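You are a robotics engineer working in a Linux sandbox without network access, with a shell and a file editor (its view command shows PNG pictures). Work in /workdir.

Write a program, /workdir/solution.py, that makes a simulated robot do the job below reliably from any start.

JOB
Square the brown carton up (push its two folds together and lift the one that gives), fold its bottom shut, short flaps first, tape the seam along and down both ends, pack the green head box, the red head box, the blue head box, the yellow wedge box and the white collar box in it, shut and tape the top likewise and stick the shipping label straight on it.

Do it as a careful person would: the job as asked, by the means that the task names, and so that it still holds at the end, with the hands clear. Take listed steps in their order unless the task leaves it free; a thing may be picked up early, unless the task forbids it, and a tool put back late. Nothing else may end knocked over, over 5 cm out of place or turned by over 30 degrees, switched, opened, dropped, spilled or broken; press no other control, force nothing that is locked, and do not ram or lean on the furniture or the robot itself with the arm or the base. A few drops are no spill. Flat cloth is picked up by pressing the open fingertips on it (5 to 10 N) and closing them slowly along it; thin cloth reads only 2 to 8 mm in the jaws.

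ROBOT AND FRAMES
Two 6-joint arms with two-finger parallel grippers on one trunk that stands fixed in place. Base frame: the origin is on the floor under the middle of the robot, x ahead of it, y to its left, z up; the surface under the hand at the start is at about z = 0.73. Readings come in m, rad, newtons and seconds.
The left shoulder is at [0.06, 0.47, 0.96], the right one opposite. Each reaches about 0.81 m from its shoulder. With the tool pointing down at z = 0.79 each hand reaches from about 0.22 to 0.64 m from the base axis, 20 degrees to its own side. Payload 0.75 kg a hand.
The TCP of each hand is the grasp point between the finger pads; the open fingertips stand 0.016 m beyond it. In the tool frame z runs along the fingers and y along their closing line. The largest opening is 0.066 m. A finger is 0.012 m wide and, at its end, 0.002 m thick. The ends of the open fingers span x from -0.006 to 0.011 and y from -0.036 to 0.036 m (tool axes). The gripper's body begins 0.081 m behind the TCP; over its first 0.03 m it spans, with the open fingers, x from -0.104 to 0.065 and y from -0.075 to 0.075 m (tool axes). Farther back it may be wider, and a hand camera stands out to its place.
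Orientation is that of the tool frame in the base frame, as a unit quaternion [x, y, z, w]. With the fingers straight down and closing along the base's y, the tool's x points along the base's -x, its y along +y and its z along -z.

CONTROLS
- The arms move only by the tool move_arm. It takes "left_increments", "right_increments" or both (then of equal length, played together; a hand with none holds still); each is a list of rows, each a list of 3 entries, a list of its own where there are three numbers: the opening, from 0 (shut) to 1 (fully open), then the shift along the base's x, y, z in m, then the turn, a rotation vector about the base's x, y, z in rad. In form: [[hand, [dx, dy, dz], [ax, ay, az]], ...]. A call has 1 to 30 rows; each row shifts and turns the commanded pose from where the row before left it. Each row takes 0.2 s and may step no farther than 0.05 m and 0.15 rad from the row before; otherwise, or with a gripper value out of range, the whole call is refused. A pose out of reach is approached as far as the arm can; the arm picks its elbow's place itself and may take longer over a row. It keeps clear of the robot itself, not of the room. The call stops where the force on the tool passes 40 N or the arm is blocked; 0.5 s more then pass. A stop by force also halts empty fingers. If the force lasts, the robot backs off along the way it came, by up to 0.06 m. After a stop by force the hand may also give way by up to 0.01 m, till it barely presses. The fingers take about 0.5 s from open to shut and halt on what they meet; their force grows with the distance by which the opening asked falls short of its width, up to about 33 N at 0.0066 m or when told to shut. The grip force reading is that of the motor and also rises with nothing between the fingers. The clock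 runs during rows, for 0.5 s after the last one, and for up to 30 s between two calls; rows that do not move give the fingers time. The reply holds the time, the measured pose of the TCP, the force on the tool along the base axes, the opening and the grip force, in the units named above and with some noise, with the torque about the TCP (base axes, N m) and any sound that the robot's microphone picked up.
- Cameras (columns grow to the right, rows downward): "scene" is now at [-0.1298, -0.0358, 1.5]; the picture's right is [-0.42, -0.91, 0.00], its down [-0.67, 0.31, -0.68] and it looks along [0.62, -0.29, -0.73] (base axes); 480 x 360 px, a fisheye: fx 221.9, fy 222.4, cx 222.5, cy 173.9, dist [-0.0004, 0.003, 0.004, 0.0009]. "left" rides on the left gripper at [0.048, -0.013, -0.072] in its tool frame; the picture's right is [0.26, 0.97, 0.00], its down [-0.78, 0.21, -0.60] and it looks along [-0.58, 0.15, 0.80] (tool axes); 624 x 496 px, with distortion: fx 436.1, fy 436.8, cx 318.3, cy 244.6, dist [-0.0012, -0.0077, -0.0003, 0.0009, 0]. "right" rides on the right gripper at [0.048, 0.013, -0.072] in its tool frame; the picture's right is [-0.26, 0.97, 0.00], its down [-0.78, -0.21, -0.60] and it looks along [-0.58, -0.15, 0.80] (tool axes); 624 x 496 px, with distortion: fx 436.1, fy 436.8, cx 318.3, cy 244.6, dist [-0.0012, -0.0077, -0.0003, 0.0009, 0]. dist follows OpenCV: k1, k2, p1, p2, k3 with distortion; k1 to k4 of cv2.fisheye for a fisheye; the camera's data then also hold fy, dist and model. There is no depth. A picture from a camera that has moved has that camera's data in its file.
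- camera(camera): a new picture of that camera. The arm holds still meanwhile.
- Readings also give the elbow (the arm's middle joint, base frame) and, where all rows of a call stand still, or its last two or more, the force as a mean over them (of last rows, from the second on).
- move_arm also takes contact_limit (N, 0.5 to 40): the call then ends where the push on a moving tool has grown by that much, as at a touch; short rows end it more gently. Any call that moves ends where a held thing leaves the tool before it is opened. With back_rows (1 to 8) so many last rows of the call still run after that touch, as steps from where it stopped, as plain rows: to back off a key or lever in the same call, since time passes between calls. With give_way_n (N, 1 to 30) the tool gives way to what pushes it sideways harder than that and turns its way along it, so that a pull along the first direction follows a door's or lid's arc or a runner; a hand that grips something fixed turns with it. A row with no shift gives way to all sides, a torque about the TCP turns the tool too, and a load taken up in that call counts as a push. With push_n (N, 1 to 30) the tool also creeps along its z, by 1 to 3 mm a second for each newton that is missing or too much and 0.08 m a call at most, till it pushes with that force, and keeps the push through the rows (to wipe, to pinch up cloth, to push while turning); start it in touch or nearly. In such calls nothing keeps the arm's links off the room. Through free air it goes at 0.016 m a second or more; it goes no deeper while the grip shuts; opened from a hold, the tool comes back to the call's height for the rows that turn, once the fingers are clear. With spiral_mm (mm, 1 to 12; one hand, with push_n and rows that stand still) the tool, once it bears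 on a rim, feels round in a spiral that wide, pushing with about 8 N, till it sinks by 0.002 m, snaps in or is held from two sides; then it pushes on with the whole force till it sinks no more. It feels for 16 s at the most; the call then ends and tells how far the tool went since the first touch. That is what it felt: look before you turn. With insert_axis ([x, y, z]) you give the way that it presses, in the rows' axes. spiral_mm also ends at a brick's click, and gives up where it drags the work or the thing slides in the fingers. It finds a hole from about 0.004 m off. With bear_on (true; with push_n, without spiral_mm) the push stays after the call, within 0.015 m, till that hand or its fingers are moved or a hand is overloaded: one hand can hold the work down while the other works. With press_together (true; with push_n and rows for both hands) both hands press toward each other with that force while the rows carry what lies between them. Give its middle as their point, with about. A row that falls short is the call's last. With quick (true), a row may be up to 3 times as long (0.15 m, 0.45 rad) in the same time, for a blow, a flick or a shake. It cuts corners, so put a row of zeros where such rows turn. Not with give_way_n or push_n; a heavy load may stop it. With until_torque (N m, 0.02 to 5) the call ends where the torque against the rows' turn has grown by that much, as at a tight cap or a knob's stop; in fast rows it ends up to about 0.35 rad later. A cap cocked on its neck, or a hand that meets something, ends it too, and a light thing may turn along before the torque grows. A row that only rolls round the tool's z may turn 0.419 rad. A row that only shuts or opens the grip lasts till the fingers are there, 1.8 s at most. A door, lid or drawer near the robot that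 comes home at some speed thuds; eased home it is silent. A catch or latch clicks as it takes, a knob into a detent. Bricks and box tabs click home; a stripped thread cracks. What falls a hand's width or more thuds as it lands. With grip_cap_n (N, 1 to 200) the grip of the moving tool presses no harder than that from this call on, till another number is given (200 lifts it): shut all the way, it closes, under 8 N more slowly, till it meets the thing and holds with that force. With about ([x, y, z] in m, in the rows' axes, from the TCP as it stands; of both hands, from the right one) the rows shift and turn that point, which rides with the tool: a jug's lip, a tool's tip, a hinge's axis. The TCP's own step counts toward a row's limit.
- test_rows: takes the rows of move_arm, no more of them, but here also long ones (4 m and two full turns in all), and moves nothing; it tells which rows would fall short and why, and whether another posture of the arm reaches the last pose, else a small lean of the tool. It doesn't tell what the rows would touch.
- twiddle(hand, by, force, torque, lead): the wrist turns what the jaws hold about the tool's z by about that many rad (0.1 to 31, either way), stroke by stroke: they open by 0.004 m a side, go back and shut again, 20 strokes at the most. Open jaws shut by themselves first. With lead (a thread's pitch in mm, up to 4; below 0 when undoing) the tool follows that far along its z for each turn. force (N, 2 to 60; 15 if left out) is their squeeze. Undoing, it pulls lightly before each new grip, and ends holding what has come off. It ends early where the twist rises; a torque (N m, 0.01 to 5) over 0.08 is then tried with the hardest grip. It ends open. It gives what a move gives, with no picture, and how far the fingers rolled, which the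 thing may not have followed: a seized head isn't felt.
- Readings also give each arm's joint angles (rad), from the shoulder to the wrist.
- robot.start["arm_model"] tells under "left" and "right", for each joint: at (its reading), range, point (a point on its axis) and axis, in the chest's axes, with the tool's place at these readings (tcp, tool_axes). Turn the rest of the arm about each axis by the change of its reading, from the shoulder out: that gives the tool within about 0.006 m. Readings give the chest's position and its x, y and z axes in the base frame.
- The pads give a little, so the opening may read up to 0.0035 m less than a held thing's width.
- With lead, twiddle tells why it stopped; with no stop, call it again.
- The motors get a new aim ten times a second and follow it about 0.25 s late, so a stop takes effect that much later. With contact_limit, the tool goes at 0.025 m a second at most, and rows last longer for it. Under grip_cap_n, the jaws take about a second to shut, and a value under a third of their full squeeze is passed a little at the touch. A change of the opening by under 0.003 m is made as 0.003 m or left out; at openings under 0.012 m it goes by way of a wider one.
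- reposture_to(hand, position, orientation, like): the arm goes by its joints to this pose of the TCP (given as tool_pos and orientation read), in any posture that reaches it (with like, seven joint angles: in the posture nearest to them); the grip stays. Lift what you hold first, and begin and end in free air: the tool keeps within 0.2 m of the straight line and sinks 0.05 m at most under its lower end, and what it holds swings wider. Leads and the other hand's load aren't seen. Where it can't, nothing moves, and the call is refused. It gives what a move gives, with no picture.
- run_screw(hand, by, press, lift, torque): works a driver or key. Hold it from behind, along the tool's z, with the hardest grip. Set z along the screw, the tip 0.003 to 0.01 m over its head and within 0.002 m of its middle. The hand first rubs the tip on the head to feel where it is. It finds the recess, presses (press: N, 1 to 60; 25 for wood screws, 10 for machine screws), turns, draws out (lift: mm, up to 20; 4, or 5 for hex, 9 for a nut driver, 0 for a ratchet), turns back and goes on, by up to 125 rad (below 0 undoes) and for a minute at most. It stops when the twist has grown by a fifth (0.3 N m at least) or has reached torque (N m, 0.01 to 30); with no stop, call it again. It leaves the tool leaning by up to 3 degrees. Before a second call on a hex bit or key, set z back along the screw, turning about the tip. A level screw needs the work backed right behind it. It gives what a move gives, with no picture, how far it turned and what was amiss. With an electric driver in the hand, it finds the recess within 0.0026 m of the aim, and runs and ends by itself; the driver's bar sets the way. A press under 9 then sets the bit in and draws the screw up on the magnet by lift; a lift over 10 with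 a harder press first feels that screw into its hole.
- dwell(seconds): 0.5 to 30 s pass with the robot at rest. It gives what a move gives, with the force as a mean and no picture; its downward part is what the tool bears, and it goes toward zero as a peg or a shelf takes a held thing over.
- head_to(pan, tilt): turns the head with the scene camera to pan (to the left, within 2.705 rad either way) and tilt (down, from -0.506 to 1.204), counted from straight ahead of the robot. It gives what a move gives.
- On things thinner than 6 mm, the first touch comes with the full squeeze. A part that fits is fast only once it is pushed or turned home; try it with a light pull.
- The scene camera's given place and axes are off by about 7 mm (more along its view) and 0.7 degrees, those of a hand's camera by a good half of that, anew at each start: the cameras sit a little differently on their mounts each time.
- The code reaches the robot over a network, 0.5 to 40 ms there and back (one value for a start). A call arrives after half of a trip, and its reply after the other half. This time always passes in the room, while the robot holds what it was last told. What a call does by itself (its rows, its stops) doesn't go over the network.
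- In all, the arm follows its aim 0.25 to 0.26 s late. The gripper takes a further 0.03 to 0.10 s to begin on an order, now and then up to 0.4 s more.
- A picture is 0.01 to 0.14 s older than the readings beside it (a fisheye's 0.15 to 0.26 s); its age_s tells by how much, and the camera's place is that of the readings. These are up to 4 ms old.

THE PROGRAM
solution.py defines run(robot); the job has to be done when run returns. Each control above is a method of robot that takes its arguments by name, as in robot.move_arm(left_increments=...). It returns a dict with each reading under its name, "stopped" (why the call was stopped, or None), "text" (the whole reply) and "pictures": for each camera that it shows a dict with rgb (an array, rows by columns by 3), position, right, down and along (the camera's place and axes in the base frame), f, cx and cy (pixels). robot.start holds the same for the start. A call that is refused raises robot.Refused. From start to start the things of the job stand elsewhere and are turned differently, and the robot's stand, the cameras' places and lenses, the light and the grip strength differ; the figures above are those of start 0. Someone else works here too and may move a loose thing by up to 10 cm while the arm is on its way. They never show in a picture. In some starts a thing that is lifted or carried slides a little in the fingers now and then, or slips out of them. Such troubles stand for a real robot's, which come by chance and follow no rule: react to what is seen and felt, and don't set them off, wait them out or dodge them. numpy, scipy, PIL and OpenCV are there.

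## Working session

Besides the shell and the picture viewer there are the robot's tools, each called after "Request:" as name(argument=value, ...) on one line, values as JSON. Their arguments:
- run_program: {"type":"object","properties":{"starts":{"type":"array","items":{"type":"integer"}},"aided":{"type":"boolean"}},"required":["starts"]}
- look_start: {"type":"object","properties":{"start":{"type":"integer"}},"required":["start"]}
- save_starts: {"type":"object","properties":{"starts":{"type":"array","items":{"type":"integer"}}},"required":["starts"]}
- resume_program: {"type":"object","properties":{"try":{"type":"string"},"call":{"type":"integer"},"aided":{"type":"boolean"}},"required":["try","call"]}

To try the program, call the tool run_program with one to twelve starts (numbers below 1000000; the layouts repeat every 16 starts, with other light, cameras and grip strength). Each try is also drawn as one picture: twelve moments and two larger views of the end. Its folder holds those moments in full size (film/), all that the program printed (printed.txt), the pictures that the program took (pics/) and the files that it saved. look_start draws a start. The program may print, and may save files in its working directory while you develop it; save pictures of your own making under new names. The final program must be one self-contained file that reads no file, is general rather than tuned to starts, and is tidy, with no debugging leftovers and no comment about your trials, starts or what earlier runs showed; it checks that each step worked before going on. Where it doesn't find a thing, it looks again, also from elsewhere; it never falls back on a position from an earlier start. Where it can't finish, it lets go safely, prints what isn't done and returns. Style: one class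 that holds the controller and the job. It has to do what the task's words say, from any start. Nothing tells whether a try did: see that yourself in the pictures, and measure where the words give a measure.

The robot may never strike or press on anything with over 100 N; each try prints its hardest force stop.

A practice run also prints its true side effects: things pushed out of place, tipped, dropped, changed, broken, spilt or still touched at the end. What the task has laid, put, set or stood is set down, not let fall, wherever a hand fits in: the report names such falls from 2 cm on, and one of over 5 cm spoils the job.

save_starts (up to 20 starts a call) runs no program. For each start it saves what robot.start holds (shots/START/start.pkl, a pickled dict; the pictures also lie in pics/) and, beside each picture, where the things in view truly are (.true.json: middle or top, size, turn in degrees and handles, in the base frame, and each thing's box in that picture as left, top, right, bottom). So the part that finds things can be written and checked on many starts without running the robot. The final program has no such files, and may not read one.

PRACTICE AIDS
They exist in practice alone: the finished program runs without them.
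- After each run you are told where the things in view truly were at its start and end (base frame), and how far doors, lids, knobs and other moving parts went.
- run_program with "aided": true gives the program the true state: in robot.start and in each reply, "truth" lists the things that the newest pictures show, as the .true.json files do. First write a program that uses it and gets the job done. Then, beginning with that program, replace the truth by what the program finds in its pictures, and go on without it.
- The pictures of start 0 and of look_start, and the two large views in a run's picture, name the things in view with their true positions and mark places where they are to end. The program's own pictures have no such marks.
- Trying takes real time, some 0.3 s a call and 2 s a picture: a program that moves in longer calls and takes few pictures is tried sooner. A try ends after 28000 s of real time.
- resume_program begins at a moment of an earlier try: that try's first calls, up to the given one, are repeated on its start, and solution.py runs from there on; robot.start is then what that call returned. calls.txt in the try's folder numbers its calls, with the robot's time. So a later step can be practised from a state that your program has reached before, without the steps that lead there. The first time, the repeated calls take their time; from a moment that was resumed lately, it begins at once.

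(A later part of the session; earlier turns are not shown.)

```bash
cd /workdir && cat src/75_flaps.py
```

```text
    # Moving the squared carton.

    def carry(self, to, turn=0, roll=30, depth=.068):
        """Takes the carton between two fingertips, turns it about the line between them and sets it down."""
        place = self.places['carton']
        start = pose(self.rim()[:3, 3] - UP * depth, rz(place[2]))
        beside = shifted(start, UP * .02)
        corners = apply(inverse(start) @ self.carton_pose(place, self.corner),
                        np.vstack(carton_parts(self.corner, self.upper, self.lower)))
        shares = np.linspace(0, 1, 19)
        course = [flat(place + share * (to - place), TABLE - (corners @ rx(turn * share)[2]).min() + .025) for share in shares]
        course[-1] = end = shifted(course[-1], -UP * .029)

        def finger(hand, frame, angle, out, yaw, twist):
            s = SIDE[hand]
            return frame @ tip_at(X * s * (LENGTH / 2 + .0045 + out), aim(90 + 90 * s - yaw, 82, -s * (roll + twist + angle)))

        def squeeze(frame):
            return {hand: frame[:3, 0] * -10 * s for hand, s in SIDE.items()}

        def comfort(hand, yaw, twist, bend):
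            held = [finger(hand, frame, turn * share, 0, yaw, twist) for frame, share in zip(course[::2], shares[::2])]
            free = [finger(hand, beside, 0, .03, yaw, twist), finger(hand, start, 0, .008, yaw, twist),
                    *held, finger(hand, end, turn, .03, yaw, twist)]
            ease = min(self.ease(hand, free, bend=bend), self.ease(hand, held, bend=bend, push=squeeze(end)[hand]))
            return min(ease, .1) - abs(yaw) / 700 - abs(twist) / 1000

        def hands(frame, angle, out=0.):
            return {hand: finger(hand, frame, angle, out, *ways[hand][:2]) for hand in HANDS}

        yaws = {'left': range(0, 13 if turn else 19, 3), 'right': [0]}
        ways = {hand: max(product(yaws[hand], (0, -12, 12), (1, -1)), key=lambda way: comfort(hand, *way)) for hand in HANDS}
        print('#ways', ways, [round(comfort(hand, *ways[hand]), 2) for hand in HANDS])
        for hand, frame in hands(beside, 0, .03).items():
            self.grip[hand] = 0.
            self.go(hand, frame, bend=ways[hand][2])
        self.glide(hands(start, 0, .008), speed=.1)
        self.settle(*HANDS)
        self.glide(hands(start, 0), speed=.03, push=squeeze(start), wait=1)
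        REP('squeezed')
        self.glide({hand: [hands(frame, turn * share)[hand] for frame, share in zip(course, shares)] for hand in HANDS},
                   speed=.08, turn=.4, push={hand: [squeeze(frame)[hand] for frame in course] for hand in HANDS})
        REP('down')
        self.places['carton'], self.lying = to.copy(), False
        if turn:
            self.corner, self.upper, self.lower = 180 - self.corner, self.lower[[2, 1, 0, 3]], self.upper[[2, 1, 0, 3]]
            self.taped[:] = False
        self.glide(hands(end, turn, .03), speed=.05)
        self.move(hands(shifted(end, UP * .06), turn, .04))
        self.check_carton('the carton did not come to stand')

    def nudge(self, to):
        """Pushes the upright carton to the right by its left end wall, as far toward a place as one hand can."""
        place = self.places['carton']
        shift = to - place
        swerve = np.clip(wrap(bearing(shift) - (place[2] + to[2]) / 2, 180), -4, 4)
        track = [place]
        for share in np.linspace(0, 1, 11)[1:]:
            heading = place[2] + shift[2] * share + 6 * swerve * share * (1 - share)
            step = rz((heading + track[-1][2]) / 2)[:2, 0] * np.hypot(*shift[:2]) / 10
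            track.append(np.r_[track[-1][:2] - step, heading])
        push = flat(to)[:3, 0] * -5

        def behind(place, tilt, out=0.):
            return flat(place) @ tip_at((LENGTH / 2 + .008 + out, 0, .068 + out), aim(180, tilt))

        def reached(hand, tilt):
            return list(takewhile(lambda place: self.ease(hand, [behind(place, tilt, .018)], opening=JAW) > 0
                                  and self.ease(hand, [behind(place, tilt)], opening=JAW, push=push) > 0, track))

        hand, tilt = max((('right', 28), ('right', 22), ('left', 50), ('left', 42)), key=lambda way: len(reached(*way)))
        track = reached(hand, tilt)
        print('#nudge', hand, tilt, len(track))
        require(len(track) > 1, 'the carton cannot be pushed')
        self.park(OTHER[hand])
        self.grip[hand] = 1.
        self.go(hand, behind(place, tilt, .018))
        self.settle(hand, within=.003, tries=2)
        self.glide({hand: [behind(place, tilt) for place in track]}, speed=.05, push={hand: push})
        self.places['carton'] = track[-1]
        self.settle(hand, within=.004, tries=1)
        self.glide({hand: behind(track[-1], tilt, .018)}, speed=.1)
        self.check_carton('the carton is not where it was pushed')

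    # The flaps. The left hand works on the left short flap and the near long one, the right hand on the others.

    def short_flap(self, hand, angle):
        """The pose of a fingertip on the outside of a short flap, and its force."""
        s, rim = SIDE[hand], self.rim()
        point = (s * (LENGTH / 2 + .002 - .03 * sin(angle) + .004 * cos(angle)), .022,
                 .03 * cos(angle) + .003 * sin(angle) - .004)
        force = rim[:3, :3] @ (-s * cos(angle), 0, -sin(angle)) * max(angle, 0) / 15
        return rim @ tip_at(point, aim(90 + 90 * s, np.interp(angle, (0, 90, 130), (35, 20, 0)), -90 * s)), force

    def long_flap(self, hand, angle):
        """The same for a long flap; while that is steep, its edge meets the side of the finger."""
        s, rim = SIDE[hand], self.rim()
        point = (-s * np.interp(angle, (20, 50), (.035, 0)),
                 s * (WIDTH / 2 - .045 * sin(angle) + .006 * cos(angle) + .00045 * max(0, 30 - angle)),
                 .045 * cos(angle) + .004 * sin(angle))
        force = rim[:3, :3] @ (0, -s * cos(angle), -sin(angle)) * np.interp(angle, (-15, 20, 80, 90), (0, 3.5, 7, 14))
        toward = 180 if hand == 'left' else np.interp(angle, (50, 85), (0, 18))  # leaves the near flap room to swing
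        return rim @ tip_at(point, aim(toward, np.interp(angle, (-60, 10), (32, 45)))), force

    def inside_flap(self, hand, angle):
        """The same for a fingertip that bends a long flap outward by an angle."""
        s, rim = SIDE[hand], self.rim()
        point = (0, s * (WIDTH / 2 + .002 + .047 * sin(angle) - .006 * cos(angle)), .047 * cos(angle) + .003 * sin(angle))
        force = rim[:3, :3] @ (0, s * cos(angle), -sin(angle)) * max(angle + 12, 0) / 12
        return rim @ tip_at(point, aim(90 + 90 * s, 32)), force

    def end_wall(self, hand, angle):
        """The same for a fingertip that keeps the empty carton from sliding while the flap across from it is folded."""
        s, rim = SIDE[hand], self.rim()
        point = (s * (LENGTH / 2 + .006 + .0006 * max(0, -angle)), .022, -.02)
        return rim @ tip_at(point, aim(90 + 90 * s, 35, -90 * s)), rim[:3, 0] * -s * np.interp(angle, *BRACING)

    def near_wall(self, _, angle):
        rim, point = self.rim(), (.005, WIDTH / 2 + .007 + .0006 * max(0, -angle), -.02)
        return rim @ tip_at(point, aim(232, 55)), rim[:3, 1] * -np.interp(angle, *BRACING)

    def reach_flaps(self, finger, angles, brace=None):
        frames = {hand: finger(hand, angle)[0] for hand, angle in angles.items()}
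        if brace:
            frames.update({OTHER[hand]: brace(OTHER[hand], -20)[0] for hand in angles})
        for hand, frame in frames.items():
            self.grip[hand] = 0.
            self.go(hand, shifted(frame, UP * .06), room=.015)
        self.glide(frames, speed=.1)
        self.settle(*frames, within=.003, tries=2)

    def bend(self, finger, angles, brace=None, settle=True):
        """Takes fingertips through lists of flap angles; if there is one only, the other may brace the carton."""
        steps = {hand: [finger(hand, angle) for angle in course] for hand, course in angles.items()}
        if brace:
            steps.update({OTHER[hand]: [brace(OTHER[hand], angle) for angle in course] for hand, course in angles.items()})
        self.glide({hand: [frame for frame, _ in course] for hand, course in steps.items()}, speed=.06,
                   push={hand: [force for _, force in course] for hand, course in steps.items()})
        if settle:
            self.settle(*angles, within=.005, tries=2)
        REP(str({h: round(a[-1]) for h, a in angles.items()}))

    def lift_off(self, *hands):
        self.glide({hand: shifted(self.goal[hand], UP * .06) for hand in hands}, speed=.1)

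    def rest(self, seconds):
        self.reply = self.robot.dwell(seconds=seconds)

    def crease_short_flaps(self, *hands):
        """Bends short flaps on as far as they go, and holds them there."""
        bending = hands
        for angle in 115, 128, 140, 150:
            self.bend(self.short_flap, dict.fromkeys(bending, [angle]), settle=False)
            bending = [hand for hand in bending if np.linalg.norm(self.reply[hand + '_wrist_force']) < 17]
            require(self.packed or angle > 130 or len(bending) == 2, 'a short flap does not go down')
            if not bending:
                break
        self.settle(*bending, within=.005, tries=1)
        self.rest(20)
        self.bend(self.short_flap, dict.fromkeys(hands, (115, 95, 80)), settle=False)
        self.lift_off(*hands)

    def fold_short_flaps(self):
        """Creases the short flaps so far that they stay down.

        The empty carton is light, so each is folded against the other hand. In the packed carton the left flap
        has no room to be creased, and is held till a long flap lies over it.
        """
        def fold(hands, brace=None):
            for course in (0, 15, 30, 45), (60, 75, 90, 100):
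                self.bend(self.short_flap, dict.fromkeys(hands, course), brace)

        if self.packed:
            self.reach_flaps(self.short_flap, dict.fromkeys(HANDS, -20))
            fold(HANDS)
            self.crease_short_flaps('right')
        else:
            self.reach_flaps(self.short_flap, {'right': -20}, self.end_wall)
            fold(['right'], self.end_wall)
            self.bend(self.short_flap, {'right': [-20]}, self.end_wall, settle=False)
            self.bend(self.short_flap, {'left': [-20]}, self.end_wall)
            fold(['left'], self.end_wall)
            self.bend(self.short_flap, {'right': (-20, 30, 70, 100)})
            self.crease_short_flaps(*HANDS)
        self.upper[[1, 3]] = 92

    def fold_long_flap(self, hand, brace=None):
        """Folds a long flap and holds it shut."""
        outside = min(self.upper[1 + SIDE[hand]] - 15, 20)
        self.reach_flaps(self.long_flap, {hand: outside}, brace)
        for course in np.linspace(outside, 20, 5), (35, 52), (60, 75):
            self.bend(self.long_flap, {hand: course}, brace)
        self.bend(self.long_flap, {hand: [90]}, brace, settle=False)
        self.upper[1 + SIDE[hand]] = SPRUNG_BACK

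    def shut_flaps(self):
        if max(self.upper[[0, 2]]) < SPRUNG_BACK:
            self.fold_short_flaps()
        self.see_carton(doubt=.012)
        braced = not self.packed and self.upper[0] < SPRUNG_BACK
        self.fold_long_flap('right', self.near_wall if braced else None)
        if braced:
            self.glide({'left': self.near_wall('left', -30)[0]})
        self.lift_off('left')
        if self.packed:
            self.see_carton(doubt=.02)
        self.fold_long_flap('left')
        self.rest(10)
        self.bend(self.long_flap, dict.fromkeys(HANDS, (70, 45)), settle=False)
        self.glide({hand: [shifted(self.goal[hand], UP * .05 + self.rim()[:3, 0] * s * out) for out in (0, .1)]
                    for hand, s in SIDE.items()}, speed=.1)
        self.inspect_carton('the carton is not where its flaps were folded')
        require(min(self.upper[[0, 2]]) >= SPRUNG_BACK, 'the long flaps do not stay folded')

    def splay(self):
        """Bends the long flaps outward, out of the way of the hand that packs."""
        self.reach_flaps(self.inside_flap, dict.fromkeys(HANDS, -18))
        for course in (0, 15), (25, 35), (45, 56):
            self.bend(self.inside_flap, dict.fromkeys(HANDS, course))
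        self.rest(12)
        self.bend(self.inside_flap, dict.fromkeys(HANDS, (40, 20, 5)), settle=False)
        self.lift_off(*HANDS)
        self.upper[[0, 2]] = -34
        self.park()
        self.see_carton(doubt=.012)
```

```bash
cd /workdir && cat src/80_tape.py
```

```text
    # Taping. The gun hangs nose down from the right hand and goes from right to left.

    def hold_gun(self, in_hand):
        self.in_hand, self.contact['right'] = in_hand, apply(in_hand, ROLLER)
        self.load['right'] = np.column_stack([apply(in_hand, GUN_BALLS[:, :3]), GUN_BALLS[:, 3]])
        self.weight['right'] = (apply(in_hand, (.1, .01, 0)), 5.)

    @staticmethod
    def gun_arc(place):
        """The tool's poses as the gun, with its nose on the table, swings in the fingers till it leans on the hand."""
        gun = flat(place, TABLE + GUN_HEIGHT)
        nose, axes = apply(gun, (.24, 0, -GUN_HEIGHT)), (gun @ GUN_GRIP)[:3, :3]
        arm = apply(gun, GUN_GRIP[:3, 3]) - nose
        return [pose(nose + rotation(gun[:3, 1] * a) @ arm, axes) for a in np.linspace(0, math.radians(GUN_SWING + 4), 6)]

    def gun_place(self, place):
        """The place, turned a little about the grip if the wrist cannot turn that far."""
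        trials = [np.r_[place[:2] + ((rz(place[2]) - rz(place[2] + turn)) @ GUN_GRIP[:3, 3])[:2], place[2] + turn]
                  for turn in (0, 4, -4, 8, -8, 12)]
        return max(trials, key=lambda trial: min(self.ease('right', self.gun_arc(trial)), .06))

    def take_gun(self):
        for _ in range(6):
            expected = self.places['gun']
            self.grip['right'] = 1.
            self.go('right', eye_at('right', apply(flat(expected), (.09, 0, GUN_HEIGHT)), .24, aim(expected[2])))
            if not self.refind(self.look('right'), 'gun'):
                self.seek('gun')
            if np.linalg.norm((self.places['gun'] - expected) / (.02, .02, 12)) > 1:
                continue
            grasp, *arc = self.gun_arc(self.gun_place(self.places['gun']))
            self.grip['right'] = .7
            self.go('right', shifted(grasp, UP * .07))
            self.settle('right', tries=2)
            if not self.move({'right': grasp}, speed=.08):
                self.settle('right', tries=3)
                self.jaws('right', 0, rows=6, grip_cap_n=16)
                if .017 < self.width('right') < .028:
                    self.held['right'] = 'gun', self.places.pop('gun')
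                    self.gun_home = self.held['right'][1] if self.gun_home is None else self.gun_home
                    self.hold_gun(GUN_HELD)
                    REP('gripped')
                    self.glide({'right': arc}, speed=.05)
                    self.jaws('right', 0, grip_cap_n=200)
                    REP('swung')
                    self.glide({'right': shifted(arc[-1], UP * .03)})
                    return
                self.jaws('right', .045, grip_cap_n=200)
            self.glide({'right': shifted(grasp, UP * .07)})
        raise RuntimeError('the tape gun could not be picked up')

    def lay_gun(self):
        """Lays the gun back where it was found; while the carton is yet to be turned over, out of its way."""
        place = self.gun_place(self.gun_home if self.packed else GUN_REST)
        arc = self.gun_arc(place)[::-1]
        self.go('right', shifted(arc[0], UP * .03), room=.015)
        self.settle('right', within=.004, tries=1)
        self.glide({'right': arc}, speed=.06)
        REP('laid')
        self.contact['right'] = TIP
        self.let_go('right', .05)
        self.places['gun'] = place
        self.glide({'right': shifted(arc[-1], UP * .07)})

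    def see_gun(self):
        """Measures how the gun sits in the hand, and in the same views where the carton stands."""
        def in_hand(x):
            return nudged(self.in_hand @ pose(GUN_GRIP[:3, 3]), x) @ pose(-GUN_GRIP[:3, 3])

        def model(x):
            return gun_layers(tool @ in_hand(x))

        views, tool = [self.look('scene'), self.look('left')], self.tool('right')
        gun = gun_layers(tool @ self.in_hand)[1][1]
        self.see_carton(doubt=.012, corner=1, flaps=2 * (self.upper[0] < 80), views=[hidden(view, gun, 12) for view in views])
        views = [hidden(view, self.layers('carton', self.places['carton'])[0][1]) for view in views]
        x = search(views, model, np.zeros(6), (.015, 0, 0, 0, .12, .09), 3)
        self.hold_gun(in_hand(fit(views, model, x, (.01, .002, .003, .01, .06, .05))[0]))

    def veer(self):
        """How far both hands turn at the left end to make up for the carton's heading, as they have little reach to spare."""
        return np.clip(TAPING[2] + 1 - self.places['carton'][2], 0, 7)

    def roller(self, x, z, lean=0, push=0 * UP):
        """The tool's pose that has the roller on the seam's line, a little askew if the arm needs that.

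        The gun's nose leans along the way.
        """
        axes = rz(np.interp(x, (.108, .133), (0, self.veer()))) @ ry(-lean) @ np.column_stack([-UP, -X, Y])
        trials = [self.rim() @ tip_at((x, -.004, z), rz(skew) @ axes, ROLLER) @ inverse(self.in_hand)
                  for skew in (0, -2, 2, -4, 4, -6)]
        return max(trials, key=lambda frame: min(self.ease('right', [frame], push=push), .01))

    def roll(self, *stops, push=0 * UP, speed=.04, wait=0):
        """Takes the roller through stops; tells whether tape was heard to come off the roll."""
        before = self.sounds.count('rip')
        self.glide({'right': [self.roller(*stop, push) for stop in stops]}, speed=speed, push={'right': push}, wait=wait)
        REP(f'{stops[-1]} {np.linalg.norm(push):.0f}')
        return self.sounds.count('rip') > before

    def dab(self, stop, way, forces=(9, 12, 13)):
        """Presses the roller on, harder each time, till the tape takes."""
        return any(self.roll(stop, push=way * force, speed=.03, wait=3) for force in forces)

    def pressing(self, x, y, directions, veer=0):
        """The pose of the left fingertips on the long flaps, in the first direction that the arm can take."""
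        trials = [self.rim() @ tip_at((x, y, .004), rz(veer) @ aim(*direction)) for direction in directions]
        return max(trials, key=lambda frame: min(self.ease('left', [shifted(frame, UP * .04)]),
                                                 self.ease('left', [frame], push=-UP * 17), .02))

    def tape(self):
        """Lays a strip up the right end, along the seam and down the left end, and notes where it took."""
        self.grip['left'] = 1.
        self.go('right', self.roller(-.155, .045, -8))
        self.go('left', shifted(self.pressing(*ON_BOTH_FLAPS), UP * .086))
        self.see_gun()
        along = self.rim()[:3, 0]
        both_flaps, far_flap = self.pressing(*ON_BOTH_FLAPS), self.pressing(*ON_FAR_FLAP, self.veer())
        self.glide({'left': shifted(both_flaps, UP * .066)})
        self.settle('left', tries=2)
        self.glide({'left': both_flaps}, speed=.04, push={'left': -UP * 16})
        require(self.miss('left')[2] > -.016, 'the flaps cannot be pressed shut')
        self.roll((-.146, .02, -8), (-.144, -.045, -8), speed=.08)
        self.settle('right')
        self.sounds = ''
        took = [any(self.dab((-.126, z, -6), along) for z in (-.039, -.033))]
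        took.append(any([self.dab((-.126, z, -6), along) for z in (-.022, -.008)]))
        self.roll((-.127, .008, -5), push=along * 4, speed=.03)
        self.roll((-.12, .026, -3), (-.084, .026, 2))
        self.settle('right')
        took.append(self.dab((-.084, .016, 2), -UP))
        took.append(self.roll((-.06, .016, 6), (-.01, .016, 6), push=-UP * 8))
        self.glide({'left': shifted(both_flaps, UP * .026)}, speed=.04)
        self.grip['left'] = .013 / JAW
        self.glide({'left': [shifted(both_flaps, UP * .036 + along * .03), shifted(far_flap, UP * .031)]})
        self.settle('left', tries=2)
        self.move({'left': far_flap}, speed=.04, push={'left': -UP * 16})
        require(self.reply['left_wrist_force'][2] > 8, 'the carton cannot be held down')
        took.append(self.roll((.07, .016, 6), (.108, .016, 0), push=-UP * 8))
        self.roll((.122, .021, -18), (.133, .01, -38), (.136, -.006, -57))
        down = []
        for z in -.006, -.017, -.029:
            self.roll((.135, z, -57))
            self.settle('right', within=.003, tries=2)
            down.append(self.dab((.127, z, -57), -along, (8, 11)))
            self.roll((.135, z, -57))
        took.append(sum(down) > 1)
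        print('#took', took, down, 'snap' in self.sounds)
        self.roll((.15, -.042, -45), (.15, .04, -20), speed=.05)
        self.upper[:], self.taped = 90, self.taped | took
        self.move({'right': self.roller(.11, .13, -10)}, speed=.06)
        self.grip['left'] = .4
        self.move({'left': shifted(far_flap, UP * .035 - far_flap[:3, 2] * .02)})
```

```bash
cd /workdir && cat src/00_head.py src/40_ctrl.py src/95_job.py
```

```text
"""Squares, tapes, packs and labels a carton with two arms.

Poses are 4 x 4 matrices in the base frame. Lengths are in metres, forces in newtons, joint angles in
radians and all other angles in degrees.
"""
import math
from functools import partial
from itertools import product, takewhile

import cv2
import numpy as np
from scipy.ndimage import map_coordinates
from scipy.spatial.transform import Rotation

X, Y, UP = np.eye(3)
HANDS = ('left', 'right')
OTHER = {'left': 'right', 'right': 'left'}
SIDE = {'left': 1, 'right': -1}

# The arms.
SHOULDER = {hand: np.array([.06, .47 * SIDE[hand], .96]) for hand in HANDS}
UPPER_ARM, FOREARM, TOOL, ELBOW_BEND = .3059, .3, .1997, .1957
LIMITS = np.array([[-3.054, 3.054], [-1.815, 1.2217], [.035, 3.106],
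                   [-3.054, 3.054], [-1.8326, 2.199], [-3.054, 3.054]])
SERVO_GIVE = 1 / np.array([75., 260., 150., 38., 95., 40.])  # rad per N m, seen by the motors
LINK_GIVE = np.array([0, .0002, .0005, .006, .005, 0])  # rad per N m, unseen by the motors
DROOP = np.array([0, .0027, .0028, .01, .01, 0])  # rad per N m of the arm's own weight
STICTION = np.array([.003, .003, .002, .003, .003, .004])  # rad
LOADED_STICTION = np.array([0, .0009, .0015, 0, 0, 0])  # rad per N m of the arm's own weight
STRIDE = np.array([1, 1, .8, .45, .45, .3])  # how much of the arm each joint swings
JAW = .066
TIP = np.array([.0035, 0, .017])
LENS = {hand: (np.array([.048, -.013 * SIDE[hand], -.072]), np.array([-.58, .15 * SIDE[hand], .8]))
        for hand in HANDS}
FINGER_BALLS = np.array([[.0035, .002, .011, .006], [.002, .006, -.005, .01],
                         [0, .011, -.025, .015], [-.003, .016, -.05, .02]])
PALM_BALLS = np.array(
    [[x, y, -.095, .022] for x in (-.02, .01) for y in (-.055, -.028, 0, .028, .055)]
    + [[-.085, 0, -.108, .034], [-.05, 0, -.12, .025], [.05, .013, -.08, .018], [.05, -.013, -.08, .018],
       [0, 0, -.135, .04], [0, 0, -.17, .04], [0, 0, -.2, .045]])

# The things.
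TABLE = .73
LENGTH, WIDTH, HEIGHT, FLAP, BOARD = .22, .15, .096, .076, .0035
SPRUNG_BACK = 53  # where a long flap stays once it has been creased
BOXES = {'green': (.092, .03, .03), 'red': (.098, .033, .033), 'blue': (.104, .035, .035),
         'yellow': (.07, .04, .03), 'white': (.08, .045, .028)}
BOX_WEIGHTS = {'green': 3., 'red': 4., 'blue': 5., 'yellow': 1., 'white': 1.}
LABEL, FEEDER = (.114, .076), (.118, .12, .075)
GUN_HEIGHT = .029  # of its handle's middle as it lies; the gun's x runs from there to its nose
ROLLER = np.array([.231, -.0326, 0])
ROLL = np.array([.1285, .0265, 0])


class CartonPacker:
    """Controls both arms and does the job."""

    def __init__(self, robot):
        self.robot, self.reply = robot, robot.start
        self.offsets = {hand: np.zeros(6) for hand in HANDS}
        self.mounts = {camera: np.zeros(6) for camera in (*HANDS, 'scene')}
        self.mats = {}
        self.grip = dict.fromkeys(HANDS, 1.)
        self.held = dict.fromkeys(HANDS)  # a thing's name and how it is gripped
        self.load = {hand: np.zeros((0, 4)) for hand in HANDS}  # balls round what is held, in tool axes
        self.weight = {hand: (TIP, 0.) for hand in HANDS}
        self.contact = dict.fromkeys(HANDS, TIP)
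        self.push = {hand: np.zeros(3) for hand in HANDS}
        self.trim = {hand: np.zeros(6) for hand in HANDS}
        self.drift = {hand: np.zeros(6) for hand in HANDS}  # the way each joint turned last, from -1 to 1
        self.sent = {hand: self.reading(hand) for hand in HANDS}
        self.goal = {hand: self.tool(hand) for hand in HANDS}
        self.unsure = set(HANDS)  # hands whose commanded pose is not exactly known
        self.sounds = ''
        self.in_hand = GUN_HELD  # the gun in the right tool's axes
        self.gun_home = None
        self.taped = np.zeros(6, bool)  # for each stretch of the seam that faces up
        self.seat = None  # of the label on the carton, once it lies there
        self.places = {}  # of the things that lie on the table
        self.packed = []
        self.headroom = .09  # kept above the table on the way
        self.lying, self.corner, self.upper, self.lower = True, 2., np.zeros(4), np.zeros(4)  # of the carton

    # Readings.

    def reading(self, hand):
        return pose(self.reply[hand + '_tool_pos'], Rotation.from_quat(self.reply[hand + '_orientation']).as_matrix())

    def joints(self, hand):
        return np.delete(np.array(self.reply[hand + '_joint angles']), 2)

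    def width(self, hand):
        return self.reply[hand + '_width']

    def torques(self, hand, q, push):
        """What the joints bear from a push and from the weight that is held."""
        tool, points, axes = chain(hand, q)
        middle, weight = self.weight[hand]
        loads = ((self.contact[hand], push), (middle, UP * weight))
        return sum((np.cross(apply(tool, point) - points, force) * axes).sum(1) for point, force in loads)

    def error(self, hand, q):
        """How far each joint truly is from its reading."""
        return self.offsets[hand] + LINK_GIVE * (gravity(hand, q) - self.torques(hand, q, self.push[hand]))

    def tool(self, hand):
        q = self.joints(hand)
        return forward(hand, q + self.error(hand, q)) @ inverse(forward(hand, q)) @ self.reading(hand)

    def order(self, hand, q, push=0 * UP):
        """The joint angles to ask for so that the joints truly come to q."""
        weight, load = gravity(hand, q), self.torques(hand, q, push)
        friction = (STICTION + LOADED_STICTION * np.abs(weight)) * self.drift[hand]
        return q - self.offsets[hand] + (SERVO_GIVE + LINK_GIVE) * load - (DROOP + LINK_GIVE) * weight + friction

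    def note_turn(self, hand, turn):
        self.drift[hand] = np.clip(self.drift[hand] + turn / .004, -1, 1)

    def posture(self, hand, frame, near=None):
        near = self.joints(hand) if near is None else near
        q = solve(hand, frame, near)
        return near if q is None else q

    def miss(self, hand):
        return difference(self.tool(hand), self.goal[hand])

    def balls(self, hand):
        return np.vstack([hand_balls(max(self.width(hand), self.grip[hand] * JAW)), self.load[hand]])

    # Motion.

    def play(self, rows, **options):
        """Sends one call of rows per hand; returns why it ended early, if it did."""
        before = {hand: self.reading(hand) for hand in rows}
        self.reply = self.robot.move_arm(**{hand + '_increments': r for hand, r in rows.items()}, **options)
        self.sounds += self.reply.get('heard', '') + ' '
        why = self.reply['stopped'] or next((key for key in self.reply if 'out of reach' in key), None)
        if why or 'push_n' in options:
            self.unsure |= set(rows)
        for hand in rows if why else ():
            if "row's line" in why:
                whole = np.sum([np.r_[shift, turn] for _, shift, turn in rows[hand]], axis=0)
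                share = whole[:3] @ (self.reading(hand) - before[hand])[:3, 3] / (whole[:3] @ whole[:3])
                self.sent[hand] = moved(self.sent[hand], whole * (share - 1))
            else:
                self.sent[hand] = self.reading(hand)
            self.push[hand], self.trim[hand], self.goal[hand] = np.zeros(3), np.zeros(6), self.tool(hand)
        return why

    def row(self, hand, target):
        step = difference(self.sent[hand], target)
        step[:3] *= min(1, .0499 / (np.linalg.norm(step[:3]) + 1e-9))
        step[3:] *= min(1, .149 / (np.linalg.norm(step[3:]) + 1e-9))
        self.sent[hand] = moved(self.sent[hand], step)
        return [self.grip[hand], step[:3].tolist(), step[3:].tolist()]

    def move(self, paths, speed=.15, turn=.5, push=None, wait=0, **options):
        """Moves hands together along straight lines through a pose or as many poses each.

        push gives the force with which each hand is to bear on its contact, at the end or at each pose.
        """
        paths = {hand: [self.goal[hand], *np.reshape(path, (-1, 4, 4))] for hand, path in paths.items()}
        count = len(next(iter(paths.values()))) - 1
        forces = {hand: np.vstack([self.push[hand], np.broadcast_to((push or {}).get(hand, 0.), (count, 3))])
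                  for hand in paths}
        costs = np.full(count, 1e-6)
        for hand, path in paths.items():
            steps = np.array([difference(a, b) for a, b in zip(path, path[1:])])
            costs = np.max([costs, np.linalg.norm(steps[:, :3], axis=1) / (.2 * speed),
                            np.linalg.norm(steps[:, 3:], axis=1) / (.2 * turn),
                            np.linalg.norm(np.diff(forces[hand], axis=0), axis=1) / 3], axis=0)
        total = np.r_[0, np.cumsum(costs)]
        shares = np.interp(np.linspace(0, total[-1], math.ceil(total[-1]) + 1)[1:], total, np.arange(count + 1))
        shares = np.r_[shares, [count] * wait]
        for first in range(0, len(shares), 30):
            rows = {hand: [] for hand in paths}
            for hand, path in paths.items():
                q = self.posture(hand, self.goal[hand])
                for share in shares[first:first + 30]:
                    k = min(int(share), count - 1)
                    goal = self.goal[hand] = blend(path[k], path[k + 1], share - k)
                    self.push[hand] = forces[hand][k] + (share - k) * (forces[hand][k + 1] - forces[hand][k])
                    q, before = self.posture(hand, goal, q), q
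                    self.note_turn(hand, q - before)
                    target = forward(hand, self.order(hand, q, self.push[hand])) @ inverse(forward(hand, q)) @ goal
                    rows[hand].append(self.row(hand, moved(target, self.trim[hand])))
            why = self.play(rows, **options)
            if why:
                return why
        return None

    def glide(self, paths, **options):
        """A move that has to run to its end."""
        why = self.move(paths, **options)
        require(not why, f'a move was cut short ({why})')

    def settle(self, *hands, within=.002, tries=3):
        """Makes up for what the joints' friction leaves of a move."""
        for _ in range(tries):
            off = [hand for hand in hands if np.linalg.norm(self.miss(hand)[:3]) > within]
            if not off:
                return
            for hand in off:
                self.note_turn(hand, self.posture(hand, self.goal[hand]) - self.posture(hand, self.tool(hand)))
                self.trim[hand] = self.trim[hand] + .75 * self.miss(hand)
            self.glide({hand: self.goal[hand] for hand in off}, push=dict(self.push))

    def touch(self, hand, expected, way=-UP, doubt=.007, force=4):
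        """Moves slowly on till the hand meets something near a pose; returns by how much it went beyond that pose."""
        for _ in range(3):
            met = self.move({hand: shifted(expected, way * (doubt + .012))}, speed=.02, contact_limit=force)
            beyond = way @ (self.tool(hand) - expected)[:3, 3]
            if not met or beyond > -doubt:
                break
        return np.clip(beyond, -doubt, doubt)

    def jaws(self, hand, opening, rows=4, **options):
        self.grip[hand] = min(opening / JAW, 1.)
        return self.move({hand: self.goal[hand]}, push=dict(self.push), wait=rows, **options)

    def gap_function(self, hand, obstacles):
        """The distance of that arm, by its joint angles, from the obstacles and the other arm."""
        other, balls = OTHER[hand], self.balls(hand)
        others, sizes = arm_balls(other, self.joints(other) + self.offsets[other], self.balls(other))

        def gap(q):
            points, radii = arm_balls(hand, q, balls)
            between = np.linalg.norm(points[:, None] - others, axis=2) - radii[:, None] - sizes
            return min((distances(points, obstacles) - radii).min(), between.min() - .01,
                       clearance(hand, q - self.offsets[hand], self.grip[hand] * JAW, BODY) - BODY_ROOM / 2)
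        return gap

    def ease(self, hand, poses, obstacles=(), opening=0., bend=1, room=0., push=None):
        """How well a hand can pass through poses; below 0 it is short of reach or of room."""
        q, worst = solve(hand, poses[0], bend=bend), 1.
        for frame in poses:
            q = None if q is None else solve(hand, frame, q)
            if q is None:
                return -1.
            asked = q - self.offsets[hand] if push is None else self.order(hand, q, push)
            worst = min(worst, margin(asked) - .06, asked[4] * bend - .25)
            if worst > -.1:
                worst = min(worst, 30 * (clearance(hand, asked, opening, BODY) - BODY_ROOM))
            if obstacles and worst > 0:
                worst = min(worst, 30 * (clearance(hand, q, opening, obstacles) - room))
        return worst

    def go(self, hand, goal, room=.025, speed=.22, bend=1):
        """Takes a hand to a pose by its joints, round everything that is known."""
        end = solve(hand, goal, bend=bend)
        require(margin(end) > 0, f'the {hand} hand cannot reach {goal[:3, 3].round(2)}')
        self.push[hand], self.trim[hand] = np.zeros(3), np.zeros(6)
        begin = self.posture(hand, self.sent[hand])
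        if hand in self.unsure:
            self.reposture(hand, begin)
        obstacles = [*self.obstacles(), region((-1, -2, 0), (2, 2, TABLE + self.headroom))]
        way = plan(2 * begin - self.order(hand, begin), end, self.gap_function(hand, obstacles), room)
        require(way, f'there is no free way for the {hand} hand')
        self.note_turn(hand, way[-1] - way[-2])
        way = [begin] + [self.order(hand, q) for q in way[1:]]
        rows = []
        for a, b in zip(way, way[1:]):
            if a[4] * b[4] < 0:  # a straight wrist is crossed by its pitch alone
                straight, side = a + (b - a) * a[4] / (a[4] - b[4]), np.eye(6)[4] * np.sign(a[4]) * .15
                self.send(hand, rows + self.joint_rows(hand, a, straight + side, speed))
                rows, a = [], straight - side
                self.reposture(hand, a)
            rows += self.joint_rows(hand, a, b, speed)
        self.goal[hand] = goal
        self.send(hand, rows)

    def reposture(self, hand, q):
        frame = self.sent[hand] = forward(hand, q)
        self.unsure.discard(hand)
        self.reply = self.robot.reposture_to(hand=hand, position=frame[:3, 3].tolist(), like=np.insert(q, 2, 0).tolist(),
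                                             orientation=Rotation.from_matrix(frame[:3, :3]).as_quat().tolist())

    def joint_rows(self, hand, a, b, speed):
        frames = [forward(hand, q) for q in np.linspace(a, b, 21)]
        steps = np.array([difference(p, q) for p, q in zip(frames, frames[1:])]) * 20
        count = max(np.abs(b - a).max() / .2, np.linalg.norm(steps[:, :3], axis=1).max() / (.2 * speed),
                    np.linalg.norm(steps[:, 3:], axis=1).max() / .13)
        return [self.row(hand, forward(hand, q)) for q in np.linspace(a, b, int(count) + 2)[1:]]

    def send(self, hand, rows):
        """Plays rows, starting each call gently, as a jerk reads like a knock."""
        for first in range(0, len(rows), 29):
            (grip, *step), *rest = rows[first:first + 29]
            why = self.play({hand: [[grip, *np.multiply(step, share).tolist()] for share in (.35, .65)] + rest})
            require(not why, f'the {hand} hand was stopped on its way ({why})')

    # The job. After a mishap each step can be taken up again.

    def lay_out(self):
        """Makes room, lays the flat carton ready and moves the boxes that could not be packed from where they lie."""
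        self.clear_work_area()
        self.lay_out_carton()
        for name in BOXES:
            if not self.packing_grips(name, self.places[name], .05):
                self.set_aside(name)

    def seal(self):
        """Tapes the seam, and once more if the strip did not take everywhere."""
        if self.taped.all():
            return
        self.take_gun()
        MARK('gun')
        for _ in range(2):
            if not self.taped.all():
                self.tape()
        self.park('left')
        self.lay_gun()
        require(self.taped.all(), 'the tape did not take')

    def stand_on_top(self):
        if self.lying:
            self.carry(FOLDING, 90, 30, HEIGHT / 2)

    def tape_bottom(self):
        for _ in range(2):
            if np.abs((self.places['carton'] - TAPING) / (.015, .012, 4.5)).max() > 1:
                self.carry(TAPING)
        MARK('at taping')
        self.seal()

    def stand_upright(self):
        self.check_carton('the carton is not where it was taped')
        if self.lower[0] < 45:
            self.carry(PACKING, -180, 195)
        MARK('flipped')
        self.splay()

    def shut_top(self):
        self.park()
        self.check_carton('the carton is not where it was packed')
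        self.shut_flaps()

    def tape_top(self):
        for _ in range(4):
            if self.places['carton'][1] > TAPING[1] + .012:
                self.nudge(TAPING)
        MARK('nudged')
        self.seal()
        self.check_carton('the carton is not where it was taped')

    def put_gun_back(self):
        """Sees to it that the gun lies as it was found."""
        for _ in range(3):
            self.park('right')
            self.seek('gun')
            now, home = (apply(flat(place), (.09, 0, 0)) for place in (self.places['gun'], self.gun_home))
            print('#gun', (now - home).round(3), round(wrap(self.places['gun'][2] - self.gun_home[2])))
            if np.linalg.norm(now - home) < .04 and abs(wrap(self.places['gun'][2] - self.gun_home[2])) < 22:
                return
            self.take_gun()
            self.lay_gun()
        raise RuntimeError('the tape gun does not lie where it was found')

    def get_clear(self):
        """Draws the hands back, lays down the gun or the box that they still hold and parks them."""
        for hand in HANDS:
            if self.held[hand] and self.held[hand][0] != 'label' and self.width(hand) < .012:
                self.let_go(hand, JAW)
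            if not self.held[hand]:
                self.contact[hand] = TIP
            if not self.parked(hand):
                self.trim[hand], tool = np.zeros(6), self.tool(hand)
                self.move({hand: shifted(tool, UP * .07 - tool[:3, 2] * [.04, .04, 0])}, speed=.08, grip_cap_n=200)
        for hand in HANDS:
            name = self.held[hand] and self.held[hand][0]
            if name == 'gun':
                self.lay_gun()
            elif name in BOXES:
                self.set_down(hand)
            if name != 'label':
                self.park(hand)

    def take_stock(self):
        """Finds again what was dropped or may have been pushed."""
        if 'carton' not in self.places:
            return
        if self.lying:
            self.see_carton(doubt=.03, corner=40)
        else:
            self.inspect_carton('the carton is not to be seen')
        for name in TITLES:
            if name in self.places or name in self.packed:
                continue
            if name in BOXES and self.lower[0] > 45 and self.see_packed('left', name):
                self.packed.append(name)
            else:
                self.seek(name)

    def attempt(self, title, step):
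        """Tries a step up to five times; tells whether it was done."""
        for attempt in range(5):
            try:
                if attempt:
                    self.get_clear()
                    self.take_stock()
                step()
                return True
            except Exception as trouble:
                print(f'Trouble with {title}: {trouble}')
                TRACE(trouble)
        return False

    def work(self, first=0):
        steps = [('finding the things', self.survey), ('laying the things out', self.lay_out),
                 ('squaring the carton', self.square), ('standing it on its top', self.stand_on_top),
                 ('folding the bottom shut', self.shut_flaps), ('taping the bottom', self.tape_bottom),
                 ('standing the carton upright', self.stand_upright),
                 *[('packing the ' + TITLES[name], partial(self.pack, name)) for name in BOXES],
                 ('folding the top shut', self.shut_top), ('taping the top', self.tape_top),
                 ('sticking the label on', self.stick_label), ('putting the tape gun back', self.put_gun_back)]
        for index, (title, step) in list(enumerate(steps))[first:]:
            if not self.attempt(title, step):
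                self.attempt('getting the hands clear', self.get_clear)
                print('Not done:', ', '.join(title for title, _ in steps[index:]))
                return
            MARK(f'step {index} {title}')
        print('The carton is packed, taped and labelled.')


def run(robot):
    CartonPacker(robot).work()
```

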